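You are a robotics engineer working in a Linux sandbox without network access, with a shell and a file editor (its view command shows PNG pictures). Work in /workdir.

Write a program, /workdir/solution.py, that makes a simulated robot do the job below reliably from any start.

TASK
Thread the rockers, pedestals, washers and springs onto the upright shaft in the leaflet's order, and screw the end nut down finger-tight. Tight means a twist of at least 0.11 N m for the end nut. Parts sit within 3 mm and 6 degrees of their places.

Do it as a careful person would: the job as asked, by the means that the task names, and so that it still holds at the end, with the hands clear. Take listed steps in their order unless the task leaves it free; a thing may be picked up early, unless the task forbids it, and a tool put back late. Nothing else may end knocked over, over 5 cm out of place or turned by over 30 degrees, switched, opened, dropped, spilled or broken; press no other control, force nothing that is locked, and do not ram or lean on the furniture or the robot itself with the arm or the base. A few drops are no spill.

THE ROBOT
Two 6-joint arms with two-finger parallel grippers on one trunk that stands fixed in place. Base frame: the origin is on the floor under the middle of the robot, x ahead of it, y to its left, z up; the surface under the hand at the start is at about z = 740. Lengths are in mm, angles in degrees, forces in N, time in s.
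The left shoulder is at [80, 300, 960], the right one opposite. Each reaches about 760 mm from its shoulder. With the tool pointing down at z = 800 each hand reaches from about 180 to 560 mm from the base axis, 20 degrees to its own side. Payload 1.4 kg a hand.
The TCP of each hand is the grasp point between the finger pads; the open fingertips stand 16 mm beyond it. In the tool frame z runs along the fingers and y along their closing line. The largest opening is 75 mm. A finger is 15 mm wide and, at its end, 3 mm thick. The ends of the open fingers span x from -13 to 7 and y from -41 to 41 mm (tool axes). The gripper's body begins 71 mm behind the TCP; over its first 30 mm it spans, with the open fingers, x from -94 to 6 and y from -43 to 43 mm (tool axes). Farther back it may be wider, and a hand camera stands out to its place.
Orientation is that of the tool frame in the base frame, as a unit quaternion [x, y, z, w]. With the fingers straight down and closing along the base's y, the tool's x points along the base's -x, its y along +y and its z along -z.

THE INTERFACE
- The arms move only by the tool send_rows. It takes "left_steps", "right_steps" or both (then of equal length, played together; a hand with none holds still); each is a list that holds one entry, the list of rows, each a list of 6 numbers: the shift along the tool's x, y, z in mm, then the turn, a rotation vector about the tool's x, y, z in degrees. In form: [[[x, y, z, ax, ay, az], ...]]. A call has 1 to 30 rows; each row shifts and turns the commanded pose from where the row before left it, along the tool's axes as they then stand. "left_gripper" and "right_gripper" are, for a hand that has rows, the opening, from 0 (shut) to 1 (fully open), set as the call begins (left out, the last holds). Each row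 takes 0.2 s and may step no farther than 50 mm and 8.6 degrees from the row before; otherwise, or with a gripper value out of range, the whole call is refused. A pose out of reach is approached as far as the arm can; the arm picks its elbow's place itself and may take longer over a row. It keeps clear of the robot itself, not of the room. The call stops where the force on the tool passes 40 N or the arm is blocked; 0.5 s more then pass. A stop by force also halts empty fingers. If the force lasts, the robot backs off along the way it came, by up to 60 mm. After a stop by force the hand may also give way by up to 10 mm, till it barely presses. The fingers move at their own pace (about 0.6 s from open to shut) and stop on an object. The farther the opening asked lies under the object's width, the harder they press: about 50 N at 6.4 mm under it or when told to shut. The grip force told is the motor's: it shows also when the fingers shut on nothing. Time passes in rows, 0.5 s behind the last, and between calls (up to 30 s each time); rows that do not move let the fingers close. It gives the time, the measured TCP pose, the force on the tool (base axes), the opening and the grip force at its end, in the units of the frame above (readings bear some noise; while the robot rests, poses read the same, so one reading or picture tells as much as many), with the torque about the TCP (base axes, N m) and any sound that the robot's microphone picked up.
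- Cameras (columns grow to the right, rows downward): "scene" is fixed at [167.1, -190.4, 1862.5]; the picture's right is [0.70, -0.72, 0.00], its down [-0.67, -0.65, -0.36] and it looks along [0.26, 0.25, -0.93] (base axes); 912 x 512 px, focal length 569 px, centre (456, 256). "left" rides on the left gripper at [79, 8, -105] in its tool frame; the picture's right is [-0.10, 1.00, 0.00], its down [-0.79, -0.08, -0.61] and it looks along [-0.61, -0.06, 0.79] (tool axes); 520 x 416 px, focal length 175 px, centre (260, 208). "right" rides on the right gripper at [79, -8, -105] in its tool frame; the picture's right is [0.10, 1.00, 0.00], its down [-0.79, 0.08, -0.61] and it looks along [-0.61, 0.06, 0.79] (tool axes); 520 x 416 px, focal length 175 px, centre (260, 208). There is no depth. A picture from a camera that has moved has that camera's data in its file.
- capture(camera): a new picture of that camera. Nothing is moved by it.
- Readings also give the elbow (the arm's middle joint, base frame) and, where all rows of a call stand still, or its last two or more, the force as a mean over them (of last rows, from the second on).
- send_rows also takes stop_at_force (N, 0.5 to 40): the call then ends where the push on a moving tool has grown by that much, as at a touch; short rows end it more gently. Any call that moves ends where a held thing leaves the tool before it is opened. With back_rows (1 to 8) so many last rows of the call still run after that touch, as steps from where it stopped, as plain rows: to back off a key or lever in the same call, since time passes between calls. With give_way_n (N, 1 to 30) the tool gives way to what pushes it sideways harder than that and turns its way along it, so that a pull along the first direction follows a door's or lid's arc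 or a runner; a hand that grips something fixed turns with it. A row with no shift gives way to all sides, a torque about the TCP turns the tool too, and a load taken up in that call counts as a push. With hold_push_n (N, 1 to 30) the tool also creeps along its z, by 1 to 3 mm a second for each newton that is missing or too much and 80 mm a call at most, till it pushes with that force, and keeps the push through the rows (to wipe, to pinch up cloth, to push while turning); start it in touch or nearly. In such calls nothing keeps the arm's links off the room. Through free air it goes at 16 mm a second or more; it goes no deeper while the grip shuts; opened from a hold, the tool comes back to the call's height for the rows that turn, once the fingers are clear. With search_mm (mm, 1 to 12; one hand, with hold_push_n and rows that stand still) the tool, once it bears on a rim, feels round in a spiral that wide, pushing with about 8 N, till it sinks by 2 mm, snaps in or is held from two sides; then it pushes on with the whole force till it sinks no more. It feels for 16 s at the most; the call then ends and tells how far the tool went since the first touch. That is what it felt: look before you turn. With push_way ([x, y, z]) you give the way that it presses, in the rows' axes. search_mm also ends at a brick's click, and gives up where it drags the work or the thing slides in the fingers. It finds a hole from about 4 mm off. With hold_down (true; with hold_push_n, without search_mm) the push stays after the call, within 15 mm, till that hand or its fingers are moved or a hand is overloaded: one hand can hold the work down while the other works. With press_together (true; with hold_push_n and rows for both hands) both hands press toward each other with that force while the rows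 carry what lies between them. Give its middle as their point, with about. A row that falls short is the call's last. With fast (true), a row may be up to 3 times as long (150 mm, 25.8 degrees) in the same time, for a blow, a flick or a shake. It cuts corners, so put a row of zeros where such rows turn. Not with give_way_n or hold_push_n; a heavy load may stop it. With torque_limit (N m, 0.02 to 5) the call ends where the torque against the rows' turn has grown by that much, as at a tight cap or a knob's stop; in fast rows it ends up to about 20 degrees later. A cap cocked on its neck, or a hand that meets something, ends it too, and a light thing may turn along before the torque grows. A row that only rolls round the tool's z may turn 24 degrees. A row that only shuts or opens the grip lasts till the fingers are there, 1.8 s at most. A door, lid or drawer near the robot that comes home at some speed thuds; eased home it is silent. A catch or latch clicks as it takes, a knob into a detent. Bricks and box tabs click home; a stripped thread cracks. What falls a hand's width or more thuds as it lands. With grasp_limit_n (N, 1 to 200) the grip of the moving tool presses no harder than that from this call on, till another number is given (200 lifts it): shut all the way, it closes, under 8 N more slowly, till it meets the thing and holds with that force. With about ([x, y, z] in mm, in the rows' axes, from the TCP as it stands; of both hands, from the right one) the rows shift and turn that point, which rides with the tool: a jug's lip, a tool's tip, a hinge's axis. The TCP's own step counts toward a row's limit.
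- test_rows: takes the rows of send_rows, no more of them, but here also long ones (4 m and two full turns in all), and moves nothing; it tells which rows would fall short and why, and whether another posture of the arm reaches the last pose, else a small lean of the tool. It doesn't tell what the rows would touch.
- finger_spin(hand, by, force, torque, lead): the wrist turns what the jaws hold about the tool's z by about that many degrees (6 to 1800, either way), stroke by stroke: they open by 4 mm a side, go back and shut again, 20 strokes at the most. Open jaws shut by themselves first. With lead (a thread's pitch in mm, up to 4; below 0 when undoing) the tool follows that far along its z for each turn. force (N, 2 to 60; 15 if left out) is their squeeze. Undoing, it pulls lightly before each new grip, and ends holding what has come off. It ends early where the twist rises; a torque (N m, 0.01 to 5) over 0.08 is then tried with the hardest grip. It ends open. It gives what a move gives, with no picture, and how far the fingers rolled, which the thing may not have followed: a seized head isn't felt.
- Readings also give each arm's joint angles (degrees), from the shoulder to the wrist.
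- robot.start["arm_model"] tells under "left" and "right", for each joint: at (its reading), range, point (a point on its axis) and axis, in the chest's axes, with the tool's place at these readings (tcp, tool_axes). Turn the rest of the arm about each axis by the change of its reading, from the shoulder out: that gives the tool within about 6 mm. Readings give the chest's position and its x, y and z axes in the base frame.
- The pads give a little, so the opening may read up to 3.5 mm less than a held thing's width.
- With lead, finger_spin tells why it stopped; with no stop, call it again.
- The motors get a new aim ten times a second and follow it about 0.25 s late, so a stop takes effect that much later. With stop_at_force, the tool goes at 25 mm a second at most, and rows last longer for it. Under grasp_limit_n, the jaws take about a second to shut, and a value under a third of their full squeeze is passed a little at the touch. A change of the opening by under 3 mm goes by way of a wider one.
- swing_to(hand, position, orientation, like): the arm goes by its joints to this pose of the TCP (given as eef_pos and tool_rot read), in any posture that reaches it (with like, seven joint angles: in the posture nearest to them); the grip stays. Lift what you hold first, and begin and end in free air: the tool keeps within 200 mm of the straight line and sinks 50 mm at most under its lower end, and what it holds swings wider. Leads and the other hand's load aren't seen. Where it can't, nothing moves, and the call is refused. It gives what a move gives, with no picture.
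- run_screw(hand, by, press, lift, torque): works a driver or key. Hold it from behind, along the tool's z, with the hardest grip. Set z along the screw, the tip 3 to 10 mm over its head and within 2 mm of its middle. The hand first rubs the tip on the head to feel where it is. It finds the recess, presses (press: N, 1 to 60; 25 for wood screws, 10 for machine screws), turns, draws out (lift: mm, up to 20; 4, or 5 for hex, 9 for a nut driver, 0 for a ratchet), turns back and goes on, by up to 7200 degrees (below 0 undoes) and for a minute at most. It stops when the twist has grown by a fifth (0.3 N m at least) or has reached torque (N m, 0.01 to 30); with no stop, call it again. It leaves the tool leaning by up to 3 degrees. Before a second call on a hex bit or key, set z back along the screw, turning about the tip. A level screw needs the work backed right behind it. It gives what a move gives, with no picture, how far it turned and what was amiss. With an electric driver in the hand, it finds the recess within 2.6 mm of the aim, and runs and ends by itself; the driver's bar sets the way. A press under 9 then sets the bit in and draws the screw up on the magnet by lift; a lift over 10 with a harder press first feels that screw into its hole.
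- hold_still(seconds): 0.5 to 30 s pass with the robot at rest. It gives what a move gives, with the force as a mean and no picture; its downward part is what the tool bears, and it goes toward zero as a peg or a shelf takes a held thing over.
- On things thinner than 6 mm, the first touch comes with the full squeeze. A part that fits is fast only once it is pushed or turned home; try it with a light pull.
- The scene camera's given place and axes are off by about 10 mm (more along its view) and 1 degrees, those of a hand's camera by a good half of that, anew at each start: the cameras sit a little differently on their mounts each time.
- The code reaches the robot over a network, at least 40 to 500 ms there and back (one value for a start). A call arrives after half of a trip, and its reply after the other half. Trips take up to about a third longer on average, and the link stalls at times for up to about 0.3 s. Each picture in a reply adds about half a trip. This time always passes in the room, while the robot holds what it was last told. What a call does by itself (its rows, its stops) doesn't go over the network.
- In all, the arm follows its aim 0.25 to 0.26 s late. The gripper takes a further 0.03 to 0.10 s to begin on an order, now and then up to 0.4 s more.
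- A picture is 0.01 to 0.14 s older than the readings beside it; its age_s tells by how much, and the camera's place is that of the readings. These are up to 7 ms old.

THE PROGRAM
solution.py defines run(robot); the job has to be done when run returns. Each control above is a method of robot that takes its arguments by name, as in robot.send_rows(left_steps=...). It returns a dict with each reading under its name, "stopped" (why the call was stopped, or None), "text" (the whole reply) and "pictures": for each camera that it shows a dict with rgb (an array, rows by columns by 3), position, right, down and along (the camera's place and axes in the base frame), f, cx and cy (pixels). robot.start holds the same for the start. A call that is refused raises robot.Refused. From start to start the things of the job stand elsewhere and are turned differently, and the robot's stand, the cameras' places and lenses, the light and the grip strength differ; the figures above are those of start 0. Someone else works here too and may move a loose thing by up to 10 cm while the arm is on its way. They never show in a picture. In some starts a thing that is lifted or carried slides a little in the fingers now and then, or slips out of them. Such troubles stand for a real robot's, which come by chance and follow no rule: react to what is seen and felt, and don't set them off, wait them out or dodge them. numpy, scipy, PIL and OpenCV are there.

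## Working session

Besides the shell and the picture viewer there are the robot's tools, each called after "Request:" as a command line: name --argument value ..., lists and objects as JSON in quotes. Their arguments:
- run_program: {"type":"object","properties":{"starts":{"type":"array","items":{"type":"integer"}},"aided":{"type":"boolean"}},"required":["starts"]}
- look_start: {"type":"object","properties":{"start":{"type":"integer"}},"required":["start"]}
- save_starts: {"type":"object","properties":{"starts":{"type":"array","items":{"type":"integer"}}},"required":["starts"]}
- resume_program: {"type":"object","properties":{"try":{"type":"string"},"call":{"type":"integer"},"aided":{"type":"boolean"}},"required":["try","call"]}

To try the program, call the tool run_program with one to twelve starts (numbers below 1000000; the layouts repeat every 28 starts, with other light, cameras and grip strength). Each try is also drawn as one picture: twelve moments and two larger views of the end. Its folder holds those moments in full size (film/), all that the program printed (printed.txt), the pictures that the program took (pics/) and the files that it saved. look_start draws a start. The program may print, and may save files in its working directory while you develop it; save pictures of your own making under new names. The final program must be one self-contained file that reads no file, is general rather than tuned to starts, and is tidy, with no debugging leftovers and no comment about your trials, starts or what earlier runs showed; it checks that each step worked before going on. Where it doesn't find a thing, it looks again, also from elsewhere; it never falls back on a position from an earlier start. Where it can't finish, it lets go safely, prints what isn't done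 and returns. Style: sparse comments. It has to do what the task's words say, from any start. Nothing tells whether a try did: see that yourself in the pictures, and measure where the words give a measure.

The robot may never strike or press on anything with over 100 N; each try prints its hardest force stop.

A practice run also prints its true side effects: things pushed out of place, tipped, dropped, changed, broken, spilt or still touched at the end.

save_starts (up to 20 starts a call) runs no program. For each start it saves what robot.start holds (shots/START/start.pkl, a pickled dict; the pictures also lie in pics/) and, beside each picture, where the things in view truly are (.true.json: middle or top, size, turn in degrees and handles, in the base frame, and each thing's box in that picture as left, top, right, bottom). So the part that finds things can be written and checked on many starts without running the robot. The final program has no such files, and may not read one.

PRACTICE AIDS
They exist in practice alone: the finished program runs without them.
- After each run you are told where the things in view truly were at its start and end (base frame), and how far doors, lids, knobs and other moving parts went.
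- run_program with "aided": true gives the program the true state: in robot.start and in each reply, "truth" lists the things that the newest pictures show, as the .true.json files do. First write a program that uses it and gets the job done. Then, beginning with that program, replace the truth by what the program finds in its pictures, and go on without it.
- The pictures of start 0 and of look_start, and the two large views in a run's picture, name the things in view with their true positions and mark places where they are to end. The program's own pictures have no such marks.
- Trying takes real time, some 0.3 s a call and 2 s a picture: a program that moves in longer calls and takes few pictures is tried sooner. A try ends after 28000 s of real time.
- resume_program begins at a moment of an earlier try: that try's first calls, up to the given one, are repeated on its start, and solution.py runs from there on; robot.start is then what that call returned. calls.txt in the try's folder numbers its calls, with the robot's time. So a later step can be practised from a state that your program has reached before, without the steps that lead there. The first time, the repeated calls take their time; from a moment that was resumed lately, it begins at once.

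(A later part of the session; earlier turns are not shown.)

```bash
cd /workdir && cat src/a_geometry.py src/b_shapes.py src/c_view.py
```

```text
"""Stacks the rocker shaft and screws its end nut down. Lengths in mm, angles in degrees."""
from contextlib import contextmanager, suppress
from copy import copy
from dataclasses import dataclass, field, replace
from itertools import product

import cv2
import numpy as np
from scipy.sparse.csgraph import dijkstra
from scipy.spatial import ConvexHull
from scipy.spatial.transform import Rotation

TABLE = 740.0
UP = np.array([0.0, 0.0, 1.0])


class Trouble(Exception):
    """A step did not work; the caller may look again and retry."""


# ---------------------------------------------------------------- geometry

def norm(v):
    return np.linalg.norm(v, axis=-1)


def unit(v):
    return v / np.maximum(norm(v), 1e-9)[..., None]


def wrap(angle, period=360.0):
    return (angle + period / 2) % period - period / 2


def rotation(vector):
    return Rotation.from_rotvec(vector, degrees=True).as_matrix()


def turn_of(R):
    return Rotation.from_matrix(R).as_rotvec(degrees=True)


def about(axis, angle):
    """Rotation matrices about one axis, for any array of angles."""
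    a = np.radians(angle)[..., None, None]
    K = np.cross(np.eye(3), axis)
    return np.eye(3) + np.sin(a) * K + (1 - np.cos(a)) * (K @ K)


def angle_about(axis, a, b):
    return np.degrees(np.arctan2(np.cross(a, b) @ axis, (a * b).sum(-1) - (a @ axis) * (b @ axis)))


def apply(R, v):
    return (R @ np.asarray(v, float)[..., None])[..., 0]


def yawed(angle):
    return about(UP, angle)


def yaw_of(R):
    return np.degrees(np.arctan2(R[..., 1, 0], R[..., 0, 0]))


def forward(heading):
    return yawed(heading)[..., 0]


def tool(heading, tilt):
    """Fingers leaning forward from straight down by tilt, with their closing line level."""
    return yawed(heading) @ about([0, -1, 0], tilt) @ np.diag([-1.0, 1.0, -1.0])


def heading_of(R):
    return np.degrees(np.arctan2(-R[..., 0, 1], R[..., 1, 1]))


def tilt_of(R):
    return np.degrees(np.arctan2(-R[..., 2, 0], -R[..., 2, 2]))


def grid(*axes):
    return [a.ravel().astype(float) for a in np.meshgrid(*axes, indexing="ij")]


def circle(radius, n=32):
    return radius * forward(np.arange(n) * 360 / n)[:, :2]


def box(x0, x1, y0, y1):
    return np.array([[x0, y0], [x1, y0], [x1, y1], [x0, y1]], float)


def level(outline, z):
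    return np.c_[outline, np.full(len(outline), float(z))]


def prism(outline, z0, z1):
    return np.vstack([level(outline, z0), level(outline, z1)])


def rod(x, z, radius, y0, y1, n=12):
    return prism(circle(radius, n) + [x, z], y0, y1)[:, [0, 2, 1]]


class Chain:
    """Forward and inverse kinematics of one arm, for arrays of poses."""
    JOINTS = [0, 1, 3, 4, 5, 6]

    def __init__(self, model, chest):
        self.at, self.range, point, axis = (
            np.array(model[key], float)[self.JOINTS] for key in ("at", "range", "point", "axis"))
        self.point, self.axis = point + chest, unit(axis)
        self.tcp = np.array(model["tcp"]) + chest
        self.R = Rotation.from_matrix(np.array(model["tool_axes"]).T).as_matrix()
        self.wrist = self.point[5] + self.axis[5] * ((self.point[4] - self.point[5]) @ self.axis[5])

    def frames(self, q):
        """TCP, tool axes, and each joint's point and axis."""
        R, t = np.broadcast_to(np.eye(3), q.shape[:-1] + (3, 3)), np.zeros(3)
        points, axes = [], []
        for i in range(6):
            points.append(R @ self.point[i] + t)
            axes.append(R @ self.axis[i])
            R = R @ about(self.axis[i], q[..., i] - self.at[i])
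            t = points[-1] - R @ self.point[i]
        return R @ self.tcp + t, R @ self.R, np.stack(points, -2), np.stack(axes, -2)

    def pose(self, q):
        return self.frames(q)[:2]

    def solve(self, p, R):
        """Joint angles, elbow up; a pose out of reach gives a straight elbow."""
        P, A, n = self.point, self.axis, self.axis[1]
        R = R @ self.R.T
        wrist = p + R @ (self.wrist - self.tcp) - P[0]
        d1 = angle_about(A[0], self.wrist - P[0], wrist)
        back = about(A[0], -d1)
        R, wrist = back @ R, apply(back, wrist) + P[0]
        along = R @ A[5]
        d5 = (np.degrees(np.arcsin(np.clip(along @ n, -1, 1)) - np.arcsin(A[5] @ n))
              * np.sign(np.cross(A[4], A[5]) @ n))
        bent = about(A[4], d5)
        pitch = angle_about(n, bent @ A[5], along)
        pitched = about(n, pitch)
        d6 = angle_about(A[5], A[4], apply(np.swapaxes(pitched @ bent, -1, -2), R @ A[4]))
        goal = wrist - pitched @ (self.wrist - P[3]) - P[1]
        upper, fore = P[2] - P[1], P[3] - P[2]
        cosine = (norm(goal) ** 2 - upper @ upper - fore @ fore) / (2 * norm(upper) * norm(fore))
        d3 = np.degrees(np.arccos(np.clip(cosine, -1, 1))) - angle_about(n, upper, fore)
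        d2 = angle_about(n, upper + about(n, d3) @ fore, goal)
        return self.at + np.stack(np.broadcast_arrays(d1, d2, d3, wrap(pitch - d2 - d3), d5, d6), -1)

    def margin(self, q):
        """Degrees to the nearest joint limit, or the millimetres of reach that the elbow has left."""
        upper, fore = np.diff(self.point[1:4], axis=0)
        bend = np.radians(q[..., 2] - self.at[2] + angle_about(self.axis[1], upper, fore))
        reach = (norm(upper) + norm(fore)) * (1 - np.cos(bend / 2))
        low, high = self.range[:, 0] + [0, 0, 0, 0, 4, 0], self.range[:, 1] - [0, 0, 10, 0, 4, 0]
        return np.minimum(np.minimum(q - low, high - q).min(-1), reach - 0.1)


# ---------------------------------------------------------------- shapes

ANY, STEEL, GREEN, WARM, COPPER, BRASS = range(1, 7)


def family(name):
    return name.split()[-1]


class Shape:
    """Convex pieces, each of one material, with flat marks on them and creases to follow."""

    def __init__(self, name, pieces, marks=(), creases=(), period=360, faint=()):
        self.name, self.materials = name, [material for material, _ in pieces]
        self.pieces = [np.asarray(points, float) for _, points in pieces]
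        self.marks, self.creases, self.period, self.faint = marks, creases, period, faint
        self.points = np.vstack(self.pieces)
        self.middle = (self.points.min(0) + self.points.max(0)) / 2
        self.radius = norm(self.points - self.middle).max()
        self.height = 2 * self.middle[2]
        planes = [np.unique(ConvexHull(p).equations.round(5), axis=0) for p in self.pieces]
        self.planes = np.vstack(planes)
        self.first = np.cumsum([0] + [len(p) for p in planes[:-1]])
        self.starts = np.vstack([np.zeros((0, 3)), *creases])
        self.ends = np.vstack([np.zeros((0, 3))] + [np.roll(c, -1, 0) for c in creases])

    def hides(self, eye, points, grow=0.0):
        """Which points lie behind or inside the shape, all in its own frame."""
        rays = points - eye
        normal, offset = self.planes[:, :3], self.planes[:, 3] - grow
        slope = rays @ normal.T
        slope[np.abs(slope) < 1e-9] = 1e-9
        along = -(normal @ eye + offset) / slope
        enter = np.maximum.reduceat(np.where(slope < 0, along, -np.inf), self.first, 1)
        leave = np.minimum.reduceat(np.where(slope > 0, along, np.inf), self.first, 1)
        return ((enter < leave) & (enter < 1 - 0.4 / norm(rays)[:, None]) & (leave > 0)).any(1)

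    def distance(self, points):
        return np.maximum.reduceat(points @ self.planes[:, :3].T + self.planes[:, 3], self.first, 1).min(1)

    def edges(self, view, R, t, gap=2.0):
        """Points on the visible outlines and creases, with their normals in the picture."""
        starts, ends = [self.starts], [self.ends]
        for k, piece in enumerate(self.pieces):
            pixels, depth = view.project(piece @ R.T + t)
            if k not in self.faint and depth.min() > 15:
                hull = cv2.convexHull(pixels.astype(np.float32), returnPoints=False).ravel()
                starts.append(piece[hull])
                ends.append(piece[np.roll(hull, -1)])
        a, b = np.vstack(starts), np.vstack(ends)
        (ua, za), (ub, zb) = view.project(a @ R.T + t), view.project(b @ R.T + t)
        size = np.where(np.minimum(za, zb) > 15, np.minimum(norm(ub - ua), 600), 0)
        steps = np.arange(gap / 2, size.sum(), gap)
        i = np.minimum(np.searchsorted(np.cumsum(size), steps), len(size) - 1)
        points = b[i] - ((np.cumsum(size)[i] - steps) / size[i])[:, None] * (b - a)[i]
        normals = unit((ub - ua)[i])[:, ::-1] * [1, -1]
        seen = ~self.hides(R.T @ (view.eye - t), points, -0.15)
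        return points[seen], normals[seen]

    def paint(self, view, R, t, corner, size):
        """The materials as the view would show them, in a window of the picture."""
        image = np.zeros((size[1], size[0]), np.uint8)
        eye = R.T @ (view.eye - t)
        layers = [(norm(p.mean(0) - eye), m, p) for m, p in zip(self.materials, self.pieces)]
        layers.sort(key=lambda layer: (layer[1] == ANY, -layer[0]))
        layers += [(0, m, p) for m, p, normal in self.marks if normal @ (eye - p[0]) > 0]
        for _, material, points in layers:
            pixels, depth = view.project(points @ R.T + t)
            if depth.min() > 5:
                pixels = np.clip(pixels - corner - 0.5, -2000, 2000)
                pixels += 0.4 * unit(pixels.mean(0) - pixels)
                hull = cv2.convexHull((pixels * 16).astype(np.int32))
                cv2.fillConvexPoly(image, hull, material, shift=4)
        return image


def faces(outline, height):
    return [level(outline, 0), level(outline, height)]


def bore(material, radius, height):
    return [(material, face, normal) for face, normal in zip(faces(circle(radius), height), (-UP, UP))]


def make_rocker():
    screw = np.vstack([rod(-28, 9, 3.6, -12.4, 19), rod(-28, 9, 2, -14, 19.8, 6)])
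    pieces = [prism(circle(15), 0, 18),
              prism([[12, 8.2], [42.3, 4], [46, -0.4], [38, -4], [12, -8]], 4, 14),
              prism([[37.5, -4], [46, -0.4], [46, -7.1], [41.2, -8.5], [38.5, -8.3]], 2.5, 15.5),
              prism([[-12, 7.5], [-25, 6], [-25, -6], [-12, -7.5]], 4, 14),
              rod(-28, 9, 7, -6, 7), rod(-28, 9, 7.1, 7, 12, 6), screw]
    nose = level(box(-7.1, -0.4, 2.5, 15.5), 46)[:, [2, 0, 1]]
    return Shape("rocker", [(STEEL, p) for p in pieces], bore(ANY, 12.5, 18) + bore(WARM, 9.5, 18),
                 faces(circle(15), 18) + faces(circle(11), 18) + [nose])


def make_pedestal(name):
    arch = circle(16)[:17]
    pieces = [(STEEL, prism(np.vstack([arch, [[-16, -20], [16, -20]]]), 0, 22)),
              (STEEL, prism(box(-27, 27, -31, -20), 0, 22))]
    if name == "oil pedestal":
        pieces += [(BRASS, rod(0, 11, 7.8, 16, 25, 6)), (BRASS, rod(0, 11, 4.3, 25, 36))]
    foot = [[-16, -20], [-27, -20], [-27, -31], [27, -31], [27, -20], [16, -20]]
    return Shape(name, pieces, bore(ANY, 10.8, 22), faces(np.vstack([arch, foot]), 22) + faces(circle(10.8), 22))


def make_fixture():
    corner = [[47, 57], [-47, 57], [-47, -57], [47, -57]]
    plate = np.vstack([circle(8, 16)[np.arange(4 * k, 4 * k + 5) % 16] + corner[k] for k in range(4)])
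    shaft = np.vstack([prism(circle(9.5), 36, 270), level(circle(7.5), 272)])
    pieces = [(STEEL, prism(plate, 0, 10)), (STEEL, prism(circle(23), 10, 22)), (STEEL, prism(circle(19), 22, 33)),
              (STEEL, prism(circle(15.5), 33, 36)), (ANY, shaft), (ANY, prism(circle(5.9), 272, 288))]
    return Shape("fixture", pieces, creases=[level(plate, 10)], period=180, faint=(2, 3))


def make_rack():
    board = box(-22, 22, -126, 126)
    pegs = [prism(circle(12.25) + peg[:2], 6.5, 16) for peg in PEGS]
    return Shape("rack", [(WARM, p) for p in [prism(board, 0, 6.5)] + pegs], creases=[level(board, 6.5)],
                 period=180, faint=range(1, 6))


def make_hand(width):
    """The fingers and the body behind them, in the tool's frame."""
    finger = np.array([[5, 0, 14], [-5, 0, 14], [8, 0, 7], [-10, 0, 7], [5, 3, 14], [-5, 3, 14], [8, 5, 6],
                       [-59, 0, -65], [13, 0, -65], [13, 29, -65], [-59, 29, -65]]) + [0, width / 2, 0]
    body = prism(box(-94, 12, -50, 50), -130, -64)
    return Shape("hand", [(STEEL, finger), (STEEL, finger * [1, -1, 1]), (STEEL, body)], faint=(2,))


def tipped(name, shape, R, period):
    """A part as it lies after a fall, with the middle of its bore over the origin."""
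    shift = -np.r_[R[:2, 2] * shape.height / 2, (shape.points @ R[2]).min()]
    return Shape(name, [(material, piece @ R.T + shift) for material, piece in zip(shape.materials, shape.pieces)],
                 [(material, face @ R.T + shift, R @ normal) for material, face, normal in shape.marks],
                 [crease @ R.T + shift for crease in shape.creases], period)


PEGS = np.array([[0, 52 * k, 16] for k in range(-2, 3)], float)
HEX = circle(11, 6)
SHAPES = {shape.name: shape for shape in (
    make_rocker(), make_pedestal("pedestal"), make_pedestal("oil pedestal"),
    Shape("spring", [(GREEN, np.vstack([prism(circle(11.4), 0.6, 24), prism(circle(12.9), 2.1, 22.5)]))],
          bore(ANY, 9, 24), period=0),
    Shape("washer", [(COPPER, prism(circle(15.85), 0, 2))], bore(ANY, 10.5, 2), faces(circle(10), 2), period=0),
    Shape("nut", [(BRASS, prism(circle(13), 0, 2)), (BRASS, prism(HEX, 2, 15))], bore(ANY, 5.5, 15),
          [level(HEX, 15)] + faces(circle(5.6), 15), period=60),
    make_fixture(), make_rack())}
STANDING = list(SHAPES)
FALLEN = {f"{how} {name}": tipped(f"{how} {name}", SHAPES[name], about([0, 1, 0], pitch) @ R, period)
          for how, name, R, pitch, period in [
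              ("fallen", "spring", yawed(90), 90, 180), ("fallen", "washer", yawed(90), 24, 360),
              ("fallen", "nut", yawed(90), 105, 360), ("upturned", "nut", yawed(90), 180, 60),
              ("fallen", "pedestal", yawed(90), 90, 180), ("fallen", "oil pedestal", yawed(90), 90, 180),
              ("upturned", "rocker", about([1, 0, 0], 180), 0, 360),
              ("pad-up", "rocker", about([1, 0, 0], -90), 15, 360),
              ("pad-down", "rocker", about([1, 0, 0], 90), 7, 360)]}
SHAPES.update(FALLEN)
COLLAR, SHOULDER, TIP = TABLE + 36, TABLE + 272, TABLE + 288


# ---------------------------------------------------------------- pictures

def ramp(value, low, high):
    return np.clip((value - low) / (high - low), 0, 1)


def blur(image, sigma):
    return cv2.GaussianBlur(image, (0, 0), sigma)


def crests(rows):
    """One at the local maxima along each row, and less beside them."""
    return rows / np.maximum(cv2.dilate(rows, np.ones((1, 5), np.uint8)), 1e-6)


@dataclass(eq=False)
class Sighting:
    """A shape's pose in one view, with the picture's edges that bear it out."""
    view: "View"
    shape: Shape
    R: np.ndarray
    t: np.ndarray
    points: np.ndarray = None
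    normals: np.ndarray = None
    pixels: np.ndarray = None
    weights: np.ndarray = None
    support: float = 0.0

    @property
    def name(self):
        return self.shape.name

    def merit(self, screens=()):
        return self.support + self.view.bears_out(self.shape, self.R, self.t, screens)

    def likeness(self):
        """Like merit, with the colours too."""
        return self.merit() + self.view.judge(self.shape, self.R, self.t)[1]


class View:
    """One picture of a hand's camera; its arm sets the pose."""

    def __init__(self, picture, arm, joints):
        self.arm, self.joints, self.slack = arm, joints, np.zeros(6)
        self.eye = self.R = self.tool = self.motion = self.table = self.rates = None
        self.f, self.centre = picture["f"], np.array([picture["cx"], picture["cy"]])
        self.rgb = np.asarray(picture["rgb"], np.uint8)
        self.size = np.array(self.rgb.shape[1::-1])
        self.blind = np.zeros(self.rgb.shape[:2], bool)
        red, green, blue = cv2.split(blur(self.rgb.astype(np.float32), 0.6))
        self.contrast = np.dstack([(red + green + blue) / 3, 2 * blur(red - blue, 0.6),
                                   3 * blur(green - (red + blue) / 2, 0.6)])

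    def project(self, points):
        d = (points - self.eye) @ self.R
        return self.centre + self.f * d[..., :2] / np.maximum(d[..., 2:], 1e-3), d[..., 2]

    def on_plane(self, pixels, z):
        rays = np.concatenate([(pixels - self.centre) / self.f, np.ones_like(pixels[..., :1])], -1) @ self.R.T
        return self.eye + rays * ((z - self.eye[2]) / np.minimum(rays[..., 2], -1e-3))[..., None]

    def spots(self, z):
        return self.on_plane(np.dstack(np.meshgrid(*map(np.arange, self.size))) + 0.5, z)

    def sample(self, image, pixels):
        at = np.clip(pixels - 0.5, -5, 2000).astype(np.float32)
        return cv2.remap(image, at[..., 0], at[..., 1], cv2.INTER_LINEAR, borderMode=cv2.BORDER_REPLICATE)

    def shows(self, points):
        pixels, depth = self.project(points)
        inside = ((pixels > 3) & (pixels < self.size - 3)).all(-1) & (depth > 20)
        index = np.where(inside[..., None], pixels, 0).astype(int)
        return inside & ~self.blind[index[..., 1], index[..., 0]]

    def mask(self, shape, R, t, margin):
        cover = shape.paint(self, R, t, np.zeros(2), self.size)
        return cv2.dilate(cover, np.ones((2 * margin + 1,) * 2, np.uint8)) > 0

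    def read_colours(self):
        """Rates each pixel for each material, by its colour against the table's."""
        red, green, blue = cv2.split(np.log(blur(self.rgb.astype(np.float32), 0.7) + 8))
        tint = np.dstack([red - blue, green - (red + blue) / 2])
        spots = self.spots(TABLE)
        near = (np.abs(spots[..., :2] - [500, 0]) < [260, 520]).all(-1) & ~self.blind
        candidates = tint[near if near.sum() > 500 else ~self.blind]
        warmer = candidates[candidates[:, 0] > np.percentile(candidates[:, 0], 85) - 0.17]
        tint -= np.median(warmer, 0)
        plain = ((np.abs(tint) < [0.13, 0.05]).all(-1) & ~self.blind).astype(np.float32)
        small = cv2.resize(np.dstack([tint[..., 0] * plain, plain]), None, fx=0.25, fy=0.25,
                           interpolation=cv2.INTER_AREA)
        drift = cv2.resize(blur(small, 5), tuple(self.size))
        a, b = tint[..., 0] - drift[..., 0] / (drift[..., 1] + 0.05), tint[..., 1]
        yellow = ramp(b / np.maximum(a, 0.05), 0.25, 0.32)
        rates = {STEEL: ramp(-a, 0.07, 0.17) * ramp(b, 0.15, 0.08),
                 GREEN: ramp(b - 0.5 * np.maximum(a, 0), 0.03, 0.13),
                 WARM: ramp(a, 0.06, 0.16),
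                 COPPER: ramp(a, 0.25, 0.4) * (1 - yellow),
                 BRASS: ramp(a, 0.1, 0.25) * yellow}
        self.table = (1 - np.max(list(rates.values()), 0)) * ~self.blind
        self.rates = {material: (2 * rate - 1) * ~self.blind for material, rate in rates.items()}

    def overlook(self, cover, material):
        """Lets a known thing count as table, so that what lies against it stands out."""
        self.table[cover & ~self.blind] = 1
        self.rates[material][cover] = np.minimum(self.rates[material][cover], 0)

    def window(self, shape, R, t, pad):
        pixels, depth = self.project(shape.points @ R.T + t)
        low = np.clip(pixels.min(0) - pad, 0, self.size).astype(int)
        high = np.clip(pixels.max(0) + pad + 1, 0, self.size).astype(int)
        if depth.min() < 10 or (high - low).min() <= 2 * pad:
            return None
        return low, high - low, np.s_[low[1]:high[1], low[0]:high[0]]

    def judge(self, shape, R, t):
        """Agreement of colours: as a sum, as a mean, the table's share around, and the share in sight."""
        window = self.window(shape, R, t, 5)
        if window is None:
            return 0.0, -1.0, 0.0, 0.0
        corner, size, cut = window
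        image, seen = shape.paint(self, R, t, corner, size), ~self.blind[cut]
        total = sum(self.rates[m][cut][image == m].sum() for m in self.rates)
        near, far = (cv2.dilate(image, np.ones((n, n), np.uint8)) > least for n, least in ((5, 0), (9, ANY)))
        around = self.table[cut][far & ~near].sum() / max((far & ~near & seen).sum(), 1)
        body = np.vstack([p for m, p in zip(shape.materials, shape.pieces) if m != ANY])
        return total, total / max(((image > ANY) & seen).sum(), 1), around, self.shows(body @ R.T + t).mean()

    def slide(self, shape, R, t, reach):
        """Best agreement of colours as the shape slides over the picture, and the shift in pixels."""
        window = self.window(shape, R, t, 1)
        if window is None:
            return -np.inf, np.zeros(2)
        corner, size, _ = window
        image = shape.paint(self, R, t, corner, size)
        low, high = np.maximum(corner - reach, 0), np.minimum(corner + size + reach, self.size)
        score = sum(cv2.matchTemplate(self.rates[m][low[1]:high[1], low[0]:high[0]],
                                      (image == m).astype(np.float32), cv2.TM_CCORR)
                    for m in self.rates if m in shape.materials or any(m == mark[0] for mark in shape.marks))
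        _, best, _, at = cv2.minMaxLoc(score)
        return best, low + at - corner

    def brightness(self, points):
        return np.log(np.median(self.sample(self.contrast, self.project(points)[0][None])[0, :, 0]) + 8)

    def gradient(self, points, normals):
        """How far a point's image moves along its normal as the point moves."""
        pixels, depth = self.project(points)
        return (np.c_[self.f * normals, -((pixels - self.centre) * normals).sum(1)] / depth[:, None]) @ self.R.T

    def slopes(self, pixels, normals, reach):
        """Steps of half a pixel along each normal, and the relative contrast at them."""
        span = np.ceil(reach + 2)
        steps = np.arange(-span, span + 0.01, 0.5)
        profile = self.sample(self.contrast, pixels[:, None] + steps[:, None] * normals[:, None])
        return steps[2:-2], norm(profile[:, 3:-1] - profile[:, 1:-3]) / (profile[..., :1].mean(1) + 14)

    def match(self, pixels, normals, reach):
        """Distance to the likeliest edge along each normal, and how distinct that edge is."""
        steps, slope = self.slopes(pixels, normals, reach)
        before, peak, after = slope[:, :-2], slope[:, 1:-1], slope[:, 2:]
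        at = steps[1:-1] + np.clip(0.25 * (after - before) / np.maximum(2 * peak - before - after, 1e-6), -0.3, 0.3)
        distinct = np.where((peak >= before) & (peak > after), peak ** 2 / (peak ** 2 + 0.06 ** 2), 0)
        best = np.arange(len(pixels)), (distinct * np.sqrt(peak) * np.exp(-1.5 * (at / reach) ** 2)).argmax(1)
        return at[best], distinct[best]

    def vote(self, pixels, normals, J):
        """The move, within twice the leeway, that lays the most points on edges."""
        _, sizes, ways = np.linalg.svd(J / np.sqrt(len(J)), full_matrices=False)
        counts = np.minimum(np.ceil(3.5 * sizes[:3]), [12, 12, 5]).astype(int)
        moves = np.column_stack(grid(*(np.linspace(-2, 2, 2 * n + 1) for n in counts))) @ ways[:3]
        offsets = np.clip(moves @ J.T, -20, 20)
        steps, slope = self.slopes(pixels, normals, np.abs(offsets).max())
        strength = crests(slope) ** 3 * slope ** 2 / (slope ** 2 + 0.08 ** 2)
        votes = strength[np.arange(len(J)), np.round(2 * (offsets - steps[0])).astype(int)].mean(1)
        return moves[(votes - 0.01 * norm(moves) ** 2).argmax()]

    def outline(self, shape, R, t, screens, gap):
        """The shape's edges that nothing hides: points, normals, pixels, and how a shift or turn moves them."""
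        points, normals = shape.edges(self, R, t, gap)
        placed = points @ R.T + t
        free = self.shows(placed)
        for screen, Rs, ts in screens:
            free &= ~screen.hides(Rs.T @ (self.eye - ts), (placed - ts) @ Rs, 1.0)
        points, normals, placed = points[free], normals[free], placed[free]
        J = self.gradient(placed, normals)
        return points, normals, self.project(placed)[0], np.c_[J, np.radians(np.cross(placed - t, J))]

    def track(self, shape, R, t, spread, screens=(), axes=np.eye(3), reaches=(2.5, 2.0, 1.5)):
        """Moves a shape onto the picture's edges. spread: leeway in mm and degrees along the given axes."""
        seen = Sighting(self, shape, R, t)
        basis = np.kron(np.eye(2), axes) * spread
        move = np.zeros(6)
        for reach in (None, *reaches):
            points, normals, pixels, J = self.outline(shape, seen.R, seen.t, screens, 2.0 if reach else 3.0)
            if len(points) < 8:
                return Sighting(self, shape, R, t)
            J = J @ basis
            if reach is None:
                move += self.vote(pixels, normals, J)
            else:
                offset, distinct = self.match(pixels, normals, reach)
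                # Rounded edges look a little smaller than they are.
                offset += 0.17 * np.sign(((pixels - self.project(seen.t + seen.R @ shape.middle)[0]) * normals).sum(1))
                step, trust = np.zeros(6), 4 * min(1, 30 / len(points))
                for _ in range(4):
                    weights = trust * distinct / (1 + ((offset - J @ step) / (0.35 * reach)) ** 2)
                    step = np.linalg.solve((J.T * weights) @ J + np.eye(6), (J.T * weights) @ offset - move)
                move += step
                seen.points, seen.normals, seen.weights = points, normals, weights
                seen.pixels = pixels + offset[:, None] * normals
                seen.support = (distinct * (np.abs(offset - J @ step) < 1)).mean()
            seen.R, seen.t = rotation((basis @ move)[3:]) @ R, t + (basis @ move)[:3]
        return seen

    def bears_out(self, shape, R, t, screens):
        """How well the picture shows those edges that tell a shape's turn, faint ones too."""
        _, normals, pixels, J = self.outline(shape, R, t, screens, 1.5)
        if len(pixels) < 8:
            return 0.0
        steps, slope = self.slopes(pixels, normals, 2)
        along = self.slopes(pixels, normals[:, ::-1] * [1, -1], 2)[1][:, steps == 0]
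        strength = crests(slope) ** 6 * slope ** 2 / (slope ** 2 + 0.03 ** 2 + (1.5 * along) ** 2)
        strength = (strength * np.exp(-0.5 * (steps / 1.2) ** 2)).max(1)
        return np.average(strength, weights=np.clip(np.abs(J[:, 5]), 0.01, 0.6))

    def seeds(self, materials, scale):
        """Places on the table where a patch of these materials of about this size stands out."""
        cell = max(3, scale / 4)
        x, y = np.meshgrid(np.arange(180, 860, cell), np.arange(-680, 680, cell))
        spots = np.dstack([x, y, np.full(x.shape, TABLE + 10)])
        sharp = self.shows(spots) & (norm(spots - self.eye) < min(2.6 * (self.eye[2] - TABLE), 300 + 22 * scale))
        rate = np.max([self.rates[m] for m in materials], 0)
        patch = np.maximum(self.sample(rate, self.project(spots)[0]), 0) * sharp
        peak = blur(patch, scale / cell) - blur(patch, 2.2 * scale / cell)
        found = (peak == cv2.dilate(peak, np.ones((7, 7), np.uint8))) & (peak > 0.13)
        table = blur(self.sample(self.table, self.project(spots)[0]) * sharp, 3 * scale / cell)
        return spots[found & (table > 0.15)]

    def place(self, shape, spot, reach):
        """The best match of a shape near a spot on the table."""
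        shift = int(reach * self.f / self.project(spot)[1]) + 2

        def attempt(yaw):
            R = yawed(yaw)
            t = np.r_[(spot - R @ shape.middle)[:2], TABLE + 8]
            score, moved = self.slide(shape, R, t - 8 * UP, shift)
            return score, yaw, R, self.on_plane(self.project(t)[0] + moved, t[2]) - 8 * UP

        step = min(20, 1000 / shape.radius)
        best = max((attempt(yaw) for yaw in np.arange(0, max(shape.period, 1), step)), key=lambda a: a[0])
        for part in (2, 4) if shape.period else ():
            best = max([best] + [attempt(best[1] + way * step / part) for way in (-1, 1)], key=lambda a: a[0])
        return best[0], best[2], best[3]

    def detect(self, names):
        """Everything in the picture that matches one of these shapes."""
        found, taken = [], np.zeros_like(self.blind)
        seeds = {seed: self.seeds(*seed) for seed in set(SEEDS.values())}
        for shape in map(SHAPES.get, names):
            for spot in seeds[SEEDS[family(shape.name)]]:
                score, R, t = self.place(shape, spot, 0.55 * min(shape.radius, 130))
                if score > 8:
                    _, mean, around, share = self.judge(shape, R, t)
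                    if mean > 0.35 and around > 0.55 and share > 0.65:
                        found.append((score, shape, R, t))
        sightings = []
        for _, shape, R, t in sorted(found, key=lambda f: -f[0]):
            cover = self.mask(shape, R, t, 0)
            if taken[cover].mean() < 0.35:
                leeway = 3 + shape.radius / 20
                seen = self.track(shape, R, t, [leeway, leeway, 1, 1, 1, 8])
                if seen.support > 0.3:
                    taken |= cover
                    sightings.append(seen)
        return sightings


SEEDS = {"fixture": ((STEEL,), 36), "rack": ((WARM,), 22), "rocker": ((STEEL, COPPER), 12),
         "pedestal": ((STEEL, COPPER), 12), "spring": ((GREEN,), 9), "washer": ((COPPER,), 11), "nut": ((BRASS,), 8)}
```

```bash
cd /workdir && cat src/d_arm.py src/e_bench.py
```

```text
# ---------------------------------------------------------------- arms

FINGER = np.array([[4, 2, 12.5, 2.5], [-4, 2, 12.5, 2.5], [4, 3, 4, 4], [-8, 3, 4, 4], [4, 5, -8, 6], [-15, 5, -8, 6],
                   [2, 8, -24, 9], [-23, 8, -24, 9], [-2, 12, -46, 14], [-34, 12, -46, 14]], float)
BODY = np.array([[-80, 29, -85, 15], [-80, -29, -85, 15], [-80, 0, -85, 15], [-8, 29, -85, 15], [-8, -29, -85, 15],
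                 [-44, 0, -112, 48], [-44, 0, -150, 42], [35, 0, -125, 20], [72, 10, -118, 24], [72, -10, -118, 24]],
                float)
FULL_OPENING = 75.0
WAIST_PLAY = 0.13
SAG = np.array([0, 0.35, 0.1, 1.0, 1.0, 0]) / 300
MOST_BIAS = np.array([9, 9, 18, 4, 4, 4])


def axes_of(picture):
    return Rotation.from_matrix(np.c_[picture["right"], picture["down"], picture["along"]]).as_matrix()


class Arm:
    """One arm. Poses are true ones: the readings are corrected by the errors that the survey finds."""

    def __init__(self, robot, name):
        start = robot.start
        self.robot, self.name, self.side = robot, name, 1 if name == "left" else -1
        self.chain = Chain(start["arm_model"][name], np.array(start["chest position"]))
        self.error = np.zeros(16)
        self.offsets, self.base, self.eye_shift, self.lens_turn, self.softness = np.split(self.error, [6, 9, 12, 15])
        self.waist = self.chain.at[0]
        self.take(start)
        p, R = self.aim = self.reading
        picture = start["pictures"][name]
        self.eye, self.lens = R.T @ (picture["position"] - p), R.T @ axes_of(picture)
        self.bias, self.astray = np.zeros(6), False

    def take(self, reply):
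        p, turn, self.width, torque = (
            reply[f"{self.name}_{key}"] for key in ("eef_pos", "tool_rot", "gripper_width", "wrist_torque"))
        self.twist = torque[2]
        self.read(np.array(p), Rotation.from_quat(turn).as_matrix())

    def read(self, p, R):
        self.reading, self.motors = (p, R), self.chain.solve(p, R)
        self.waist = np.clip(self.waist, self.motors[0] - WAIST_PLAY, self.motors[0] + WAIST_PLAY)

    def sag(self, q):
        """How far the hand's weight usually bends each joint, beyond what it does at the start."""
        def levers(q):
            p, R, points, axes = self.chain.frames(q)
            return (np.cross(UP, (p + R @ [-30, 0, -110])[..., None, :] - points) * axes).sum(-1)
        return SAG * (levers(q) - levers(self.chain.at))

    def drift(self, q):
        return self.offsets + (1 + self.softness) * self.sag(q)

    @property
    def joints(self):
        return np.r_[self.waist, self.motors[1:]] + self.drift(self.motors)

    @property
    def pose(self):
        return self.place(self.joints)

    def place(self, q):
        p, R = self.chain.pose(q)
        return p + self.base, R

    def solve(self, p, R):
        return self.chain.solve(p - self.base, R)

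    def margin(self, q):
        return np.minimum(self.chain.margin(q), self.chain.margin(q - self.offsets))

    def eased(self, p, R):
        """A pose at the same place, turned as little as will keep the joints off their ends."""
        turn, lean = grid(np.arange(-32, 33, 4), [0, -4, 4])
        axes = tool(heading_of(R) + turn, tilt_of(R) + lean)
        cramped = np.maximum(4 - self.margin(self.solve(p, axes)), 0)
        return p, axes[(np.abs(turn) + 4 * np.abs(lean) + 10 * cramped).argmin()]

    def spheres(self, q, width):
        """Centres and radii of spheres that cover the fingers, the hand, the wrist and the forearm."""
        p, R, points, _ = self.chain.frames(q)
        fingers = np.concatenate([FINGER, FINGER * [1, -1, 1, 1]])
        spread = np.sign(fingers[:, 1:2]) * [0, 0.5, 0] * np.asarray(width, float)[..., None, None]
        elbow, bend, motor = (points[..., i, :] for i in (2, 3, 4))
        wrist = p + R @ self.chain.R.T @ (self.chain.wrist - self.chain.tcp)
        links = [wrist, 1.5 * motor - 0.5 * wrist] + [bend + share * (elbow - bend) for share in (0, 0.25, 0.5)]
        hand = [p[..., None, :] + local @ np.swapaxes(R, -1, -2) for local in (fingers[:, :3] + spread, BODY[:, :3])]
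        return (np.concatenate(hand + [np.stack(links, -2)], -2) + self.base,
                np.r_[fingers[:, 3], BODY[:, 3], 40, 42, 52, 45, 45])

    def locate(self, view):
        """Sets the view's pose, and how that changes with this arm's errors."""
        p, R, points, axes = self.chain.frames(view.joints + self.drift(view.joints))
        eye = p + R @ (self.eye + self.eye_shift)
        view.eye = eye + self.base + view.slack[:3]
        view.R = rotation(view.slack[3:]) @ R @ rotation(self.lens_turn) @ self.lens
        view.tool = p + self.base, R
        by_joint = np.c_[np.radians(np.cross(axes, eye - points)), axes].T
        view.motion = np.c_[by_joint, np.eye(6, 3), np.kron(np.eye(2), R), by_joint @ self.sag(view.joints)]

    def look(self, picture=None):
        picture = picture or self.robot.capture(camera=self.name)["pictures"][self.name]
        R = axes_of(picture) @ self.lens.T
        self.read(picture["position"] - R @ self.eye, R)
        view = View(picture, self, np.r_[self.waist, self.motors[1:]])
        self.locate(view)
        view.blind = view.mask(make_hand(self.width), *view.tool[::-1], 4 if self.error.any() else 8)
        return view

    def send(self, poses, step, opening=None, **options):
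        """Plays rows through poses as the arm reads them; returns why it stopped, if it did."""
        rows = []
        for p, R in poses:
            p0, R0 = self.aim
            turn = turn_of(R0.T @ R)
            n = int(max(norm(p - p0) / step, norm(turn) / 8.4)) + 1
            rows += [np.r_[(R0 @ rotation(turn * k / n)).T @ (p - p0) / n, turn / n].tolist() for k in range(n)]
            self.aim = p, R
        if opening is not None:
            options[self.name + "_gripper"] = float(np.clip(opening / FULL_OPENING, 0, 1))
        for first in range(0, len(rows), 30):
            reply = self.robot.send_rows(**{self.name + "_steps": [rows[first:first + 30]]}, **options)
            self.take(reply)
            if reply["stopped"] or "out of reach" in reply["text"]:
                short = norm(self.aim[0] - self.reading[0]) > 25
                self.aim, self.bias, self.astray = self.reading, np.zeros(6), True
                return reply["stopped"] or ("it fell short" if short else None)
        return None

    def rest(self, seconds):
        self.take(self.robot.hold_still(seconds=seconds))

    def anchor(self):
        """Makes the commanded pose known again, which a stop or a row out of reach leaves in doubt."""
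        self.rest(0.5)
        p, R = self.aim = self.reading
        self.astray = False
        with suppress(self.robot.Refused):
            self.take(self.robot.swing_to(hand=self.name, position=p.tolist(),
                                          orientation=Rotation.from_matrix(R).as_quat().tolist(),
                                          like=np.insert(self.motors, 2, 0).tolist()))

    def command(self, p, R):
        q = self.solve(p, R)
        p, R = self.chain.pose(q - self.drift(q))
        return p + self.bias[:3], rotation(self.bias[3:]) @ R

    def go(self, *poses, step=25.0, **options):
        """Straight moves through true poses."""
        stopped = self.send([self.command(p, R) for p, R in poses], step, **options)
        if stopped:
            raise Trouble(f"the {self.name} arm stopped: {stopped}")

    def sweep(self, path, step=36.0, **options):
        """A move through joint angles, from free air."""
        if self.astray:
            self.anchor()
        dense = np.vstack([np.linspace(a, b, 40) for a, b in zip(path, path[1:])])
        dense -= self.drift(dense)
        p, R = self.chain.pose(dense)
        turns = norm(turn_of(np.swapaxes(R[:-1], 1, 2) @ R[1:]))
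        # Quick joints set the hand swinging, the more so the straighter the elbow is.
        bends = np.abs(np.diff(dense, axis=0))[:, 1:4].max(1) / np.clip(dense[1:, 2] / 12, 2, 7)
        rows = np.r_[0, np.cumsum(np.max([norm(np.diff(p, axis=0)) / step, turns / 7.5, bends], 0)) + 1e-6]
        marks = np.r_[np.linspace(0, rows[-1], int(rows[-1]) + 2)[1:-1], max(rows[-1] - 0.25, 0), rows[-1]]
        q = np.stack([np.interp(np.sort(marks), rows, column) for column in dense.T], -1)
        self.bias = np.zeros(6)
        stopped = self.send(zip(*self.chain.pose(q)), 49.0, **options)
        if stopped:
            raise Trouble(f"the {self.name} arm stopped: {stopped}")
        swings = dense[:, 0] - dense[-1, 0]
        for swing in swings[np.abs(swings) > 1][-1:]:
            self.waist = self.motors[0] + WAIST_PLAY * np.sign(swing)

    def miss(self, p, R):
        here, axes = self.pose
        return np.r_[p - here, turn_of(R @ axes.T)]

    def trim(self, p, R, axes=(1, 1, 1)):
        """Leads the command by what the soft joints fall short of this pose."""
        gain = np.r_[0.85 * np.array(axes), 0.6, 0.6, 0.6]
        self.bias = np.clip(self.bias + gain * self.miss(p, R), -MOST_BIAS, MOST_BIAS)

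    def settle(self, p, R, within, tries=3):
        """Creeps up to a pose; an axis with an infinite tolerance is left alone."""
        for _ in range(tries):
            miss = self.miss(p, R)
            if (np.abs(miss[:3]) < within).all() and norm(miss[3:]) < 1.2:
                break
            self.trim(p, R, np.isfinite(within))
            self.go((p, R), step=5)

    def lower(self, p, R, height=14.0):
        """Comes down to a pose, the last part slowly and with the joints' lag allowed for."""
        self.go((p + (height + 8) * UP, R), (p + height * UP, R), step=16)
        self.trim(p + height * UP, R)
        self.go((p, R), step=5)

    def grip(self, opening, force=None):
        options = {} if force is None else {"grasp_limit_n": force}
        self.send([self.aim], 1.0, opening, **options)
        return self.width

    def let_go(self, opening):
        """Eases the joints first, so that the hand doesn't spring aside as it opens."""
        self.bias = np.zeros(6)
        self.send([self.reading], 8.0)
        self.grip(opening, 200)


# ---------------------------------------------------------------- the bench

CELLS = np.dstack(np.meshgrid(np.arange(150.0, 960, 10), np.arange(-750.0, 760, 10), [TABLE], indexing="ij"))


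@dataclass(eq=False)
class Thing:
    name: str
    R: np.ndarray
    t: np.ndarray
    sightings: list = field(default_factory=list)
    kind: str = ""
    propped: bool = False

    @property
    def shape(self):
        return SHAPES[self.name]

    @property
    def middle(self):
        return self.t + self.R @ self.shape.middle

    @property
    def base(self):
        """Where it would stand if it hung level from the top of its bore."""
        return self.t + self.shape.height * (self.R[:, 2] - UP)

    @property
    def fallen(self):
        return self.name in FALLEN


def at_cells(image, points):
    index = np.round((points[..., :2] - CELLS[0, 0, :2]) / 10).astype(int)
    index = np.clip(index, 0, np.array(image.shape) - 1)
    return image[index[..., 0], index[..., 1]]


def distance_from(cells):
    return 10 * cv2.distanceTransform((~cells).astype(np.uint8), cv2.DIST_L2, 5) - 5


class Bench:
    """What is known to stand on the table, and how the arms get around it."""

    def __init__(self, robot):
        self.arms = [Arm(robot, "left"), Arm(robot, "right")]
        self.things, self.gone, self.stack, self.fixture = [], [], [], None
        self.bare = np.zeros(CELLS.shape[:2], bool)
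        self.to_wall = self.to_edge = np.full(CELLS.shape[:2], 1e3)

    @property
    def top(self):
        return COLLAR + sum(part.shape.height for part in self.stack)

    @property
    def pegs(self):
        return [rack.t + rack.R @ peg for rack in self.things if rack.name == "rack" for peg in PEGS]

    def on_axis(self, z):
        return np.r_[self.fixture.t[:2], z]

    def assembly(self, without):
        """The fixture and the stack as one shape, about the shaft's foot."""
        pieces = [(ANY, piece @ thing.R.T + thing.t - self.fixture.t)
                  for thing in [self.fixture] + self.stack if thing is not without for piece in thing.shape.pieces]
        return Shape("assembly", pieces, faint=self.fixture.shape.faint)

    def within_reach(self, spot):
        return min(norm((spot - arm.chain.point[0])[:2]) for arm in self.arms) < 780

    def crowded(self, part):
        """Whether a part is so near another thing that it may rest on it."""
        return any(other.shape.distance((part.shape.points @ part.R.T + part.t - other.t) @ other.R).min() < 3
                   for other in self.things if other is not part)

    def forget(self, thing):
        self.things.remove(thing)
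        self.gone.append(thing)

    def map_table(self, views):
        """Whatever lies beyond the table that has been seen counts as a wall that leans back like the leaflet."""
        for view in views:
            sharp = view.shows(CELLS) & (norm(CELLS - view.eye) < 3.2 * (view.eye[2] - TABLE))
            self.bare |= sharp & (view.sample(view.table, view.project(CELLS)[0]) > 0.7)
        table = self.bare.copy()
        for thing in self.things:
            table |= thing.shape.distance((CELLS.reshape(-1, 3) + UP - thing.t) @ thing.R).reshape(table.shape) < 25
        table = cv2.morphologyEx(table.astype(np.uint8), cv2.MORPH_OPEN, np.ones((3, 3), np.uint8))
        table = cv2.morphologyEx(table, cv2.MORPH_CLOSE, np.ones((9, 9), np.uint8))
        _, patches = cv2.connectedComponents(table, connectivity=4)
        table = patches == at_cells(patches, self.fixture.t)
        self.to_edge = distance_from(~table)
        self.to_wall = distance_from(~table & (CELLS[..., 0] > 600))

    def clearance(self, arm, q, width, skip=(), load=None, landing=False):
        """The least gap between the arm and its surroundings, for each row of joint angles."""
        centres, radii = arm.spheres(q, width)
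        if load is not None:
            p, R = arm.place(q)
            points = load.shape.points[::len(load.shape.points) // 24] @ load.R.T + load.t
            centres = np.concatenate([p[:, None] + points @ np.swapaxes(R, 1, 2), centres], 1)
            radii = np.r_[np.full(len(points), 2.0), radii]
        x, y, z = np.moveaxis(centres, -1, 0)
        low = landing & (radii < 7)
        gaps = np.min([z - TABLE + 60 * low, np.maximum(x - 170, z - 930), arm.side * y + 290, 630 - np.abs(y),
                       np.maximum(at_cells(self.to_wall, centres) + 0.3 * (z - TABLE), z - 1070)], 0)
        for thing in self.things + self.stack:
            if thing not in skip:
                near = norm(centres - thing.middle) < thing.shape.radius + 40 + radii
                near &= z - radii < (thing.shape.points @ thing.R[2]).max() + thing.t[2] + 40
                gaps[near] = np.minimum(gaps[near], thing.shape.distance((centres[near] - thing.t) @ thing.R))
        return np.minimum((gaps - radii).min(1), 40)

    def route(self, arm, goal, width, load=None, gap=16.0):
        """Joint angles to pass on a clear way to the goal."""
        start = arm.joints
        ends = self.clearance(arm, np.array([start, goal]), width, load=load)
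        near = []
        for p, R in map(arm.place, (start, goal)):
            steps = np.column_stack(grid([0, -70, -140], [0] if gap > 10 else [-45, 0, 45], [-60, 0, 60, 130]))
            near.append(arm.solve(p + steps @ yawed(heading_of(R)).T, R))
        x, y, z, heading = grid([330, 430], [0, 170, 320], [860, 1000], [-60, -10])
        far = arm.solve(np.c_[x, arm.side * y, z], tool(arm.side * heading, 35))
        nodes = np.vstack([start, goal, *near, far])
        free = (arm.margin(nodes) > 0) & (self.clearance(arm, nodes, width, load=load) > gap)
        nodes = nodes[np.r_[True, True, free[2:]]]
        places = arm.place(nodes)[0]
        length = norm(places[:, None] - places) + 2 * norm(nodes[:, None] - nodes) + 30
        checked = set()
        while True:
            cost, before = dijkstra(length, indices=1, return_predecessors=True)
            if not np.isfinite(cost[0]):
                if gap > 5:
                    return self.route(arm, goal, width, load, gap / 2)
                raise Trouble(f"no clear way for the {arm.name} arm")
            way = [0]
            while way[-1] != 1:
                way.append(before[way[-1]])
            legs = [leg for leg in zip(way, way[1:]) if leg not in checked]
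            if not legs:
                return nodes[way]
            for a, b in legs:
                q = np.linspace(nodes[a], nodes[b], int(length[a, b] / 20) + 2)
                slope, dip = (0.15, 1.5) if gap > 5 else (0.05, 3.5)
                eased = (ends + slope * norm(arm.place(q)[0][:, None] - places[:2])).min(1) - dip
                checked.add((a, b))
                if (self.clearance(arm, q, width, load=load) < np.minimum(gap, eased)).any():
                    length[a, b] = length[b, a] = np.inf
                    break

    def travel(self, arm, p, R, opening=None, load=None, gap=16.0):
        """Takes one arm to a pose, with the other one out of its way."""
        for other in self.arms:
            if other is not arm:
                self.park(other)
        way = self.route(arm, arm.solve(p, R), max(arm.width, opening or 0), load, gap)
        arm.sweep(way, 36.0 if load is None else 28.0, opening=opening)

    def park(self, arm):
        p, R = parking(arm)
        if norm(arm.pose[0] - p) > 50:
            arm.sweep(self.route(arm, arm.solve(p, R), FULL_OPENING), opening=FULL_OPENING)

    def look_at(self, spot, arms=None, height=210.0, gap=25.0):
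        """A picture from a clear place that shows this spot of the table."""
        heading, tilt = grid(np.arange(-105, 106, 15), [0, 12, 24, 36])
        R = tool(heading, tilt)
        eye = np.r_[spot[:2], TABLE + height] - height * np.tan(np.radians(tilt + 16))[:, None] * forward(heading)
        choices = []
        for arm in arms or self.arms:
            p = eye - R @ arm.eye
            q = arm.solve(p, R)
            score = 0.5 * np.minimum(arm.margin(q), 25) - tilt - 0.04 * norm(p - arm.pose[0])
            usable = (arm.margin(q) > 4) & (self.clearance(arm, q, FULL_OPENING) > gap)
            choices += [(score[i], arm, p[i], R[i]) for i in np.flatnonzero(usable)]
        if not choices:
            return None
        _, arm, p, R = max(choices, key=lambda choice: choice[0])
        self.travel(arm, p, R, FULL_OPENING, gap=gap)
        return arm.look()

    def screens(self, view, thing, load=None):
        """The things that may hide a part of this one."""
        ray, (p, R) = unit(thing.middle - view.eye), view.tool
        held = [] if load is None else [(load.shape, R @ load.R, p + R @ load.t)]
        return held + [(other.shape, other.R, other.t) for other in self.things + self.stack if other is not thing
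                       and norm(np.cross(other.middle - view.eye, ray)) < other.shape.radius + thing.shape.radius
                       and (other.middle - thing.middle) @ ray < other.shape.radius + thing.shape.radius]


def parking(arm):
    return np.array([330.0, arm.side * 400, 930]), tool(arm.side * 20, 10)
```

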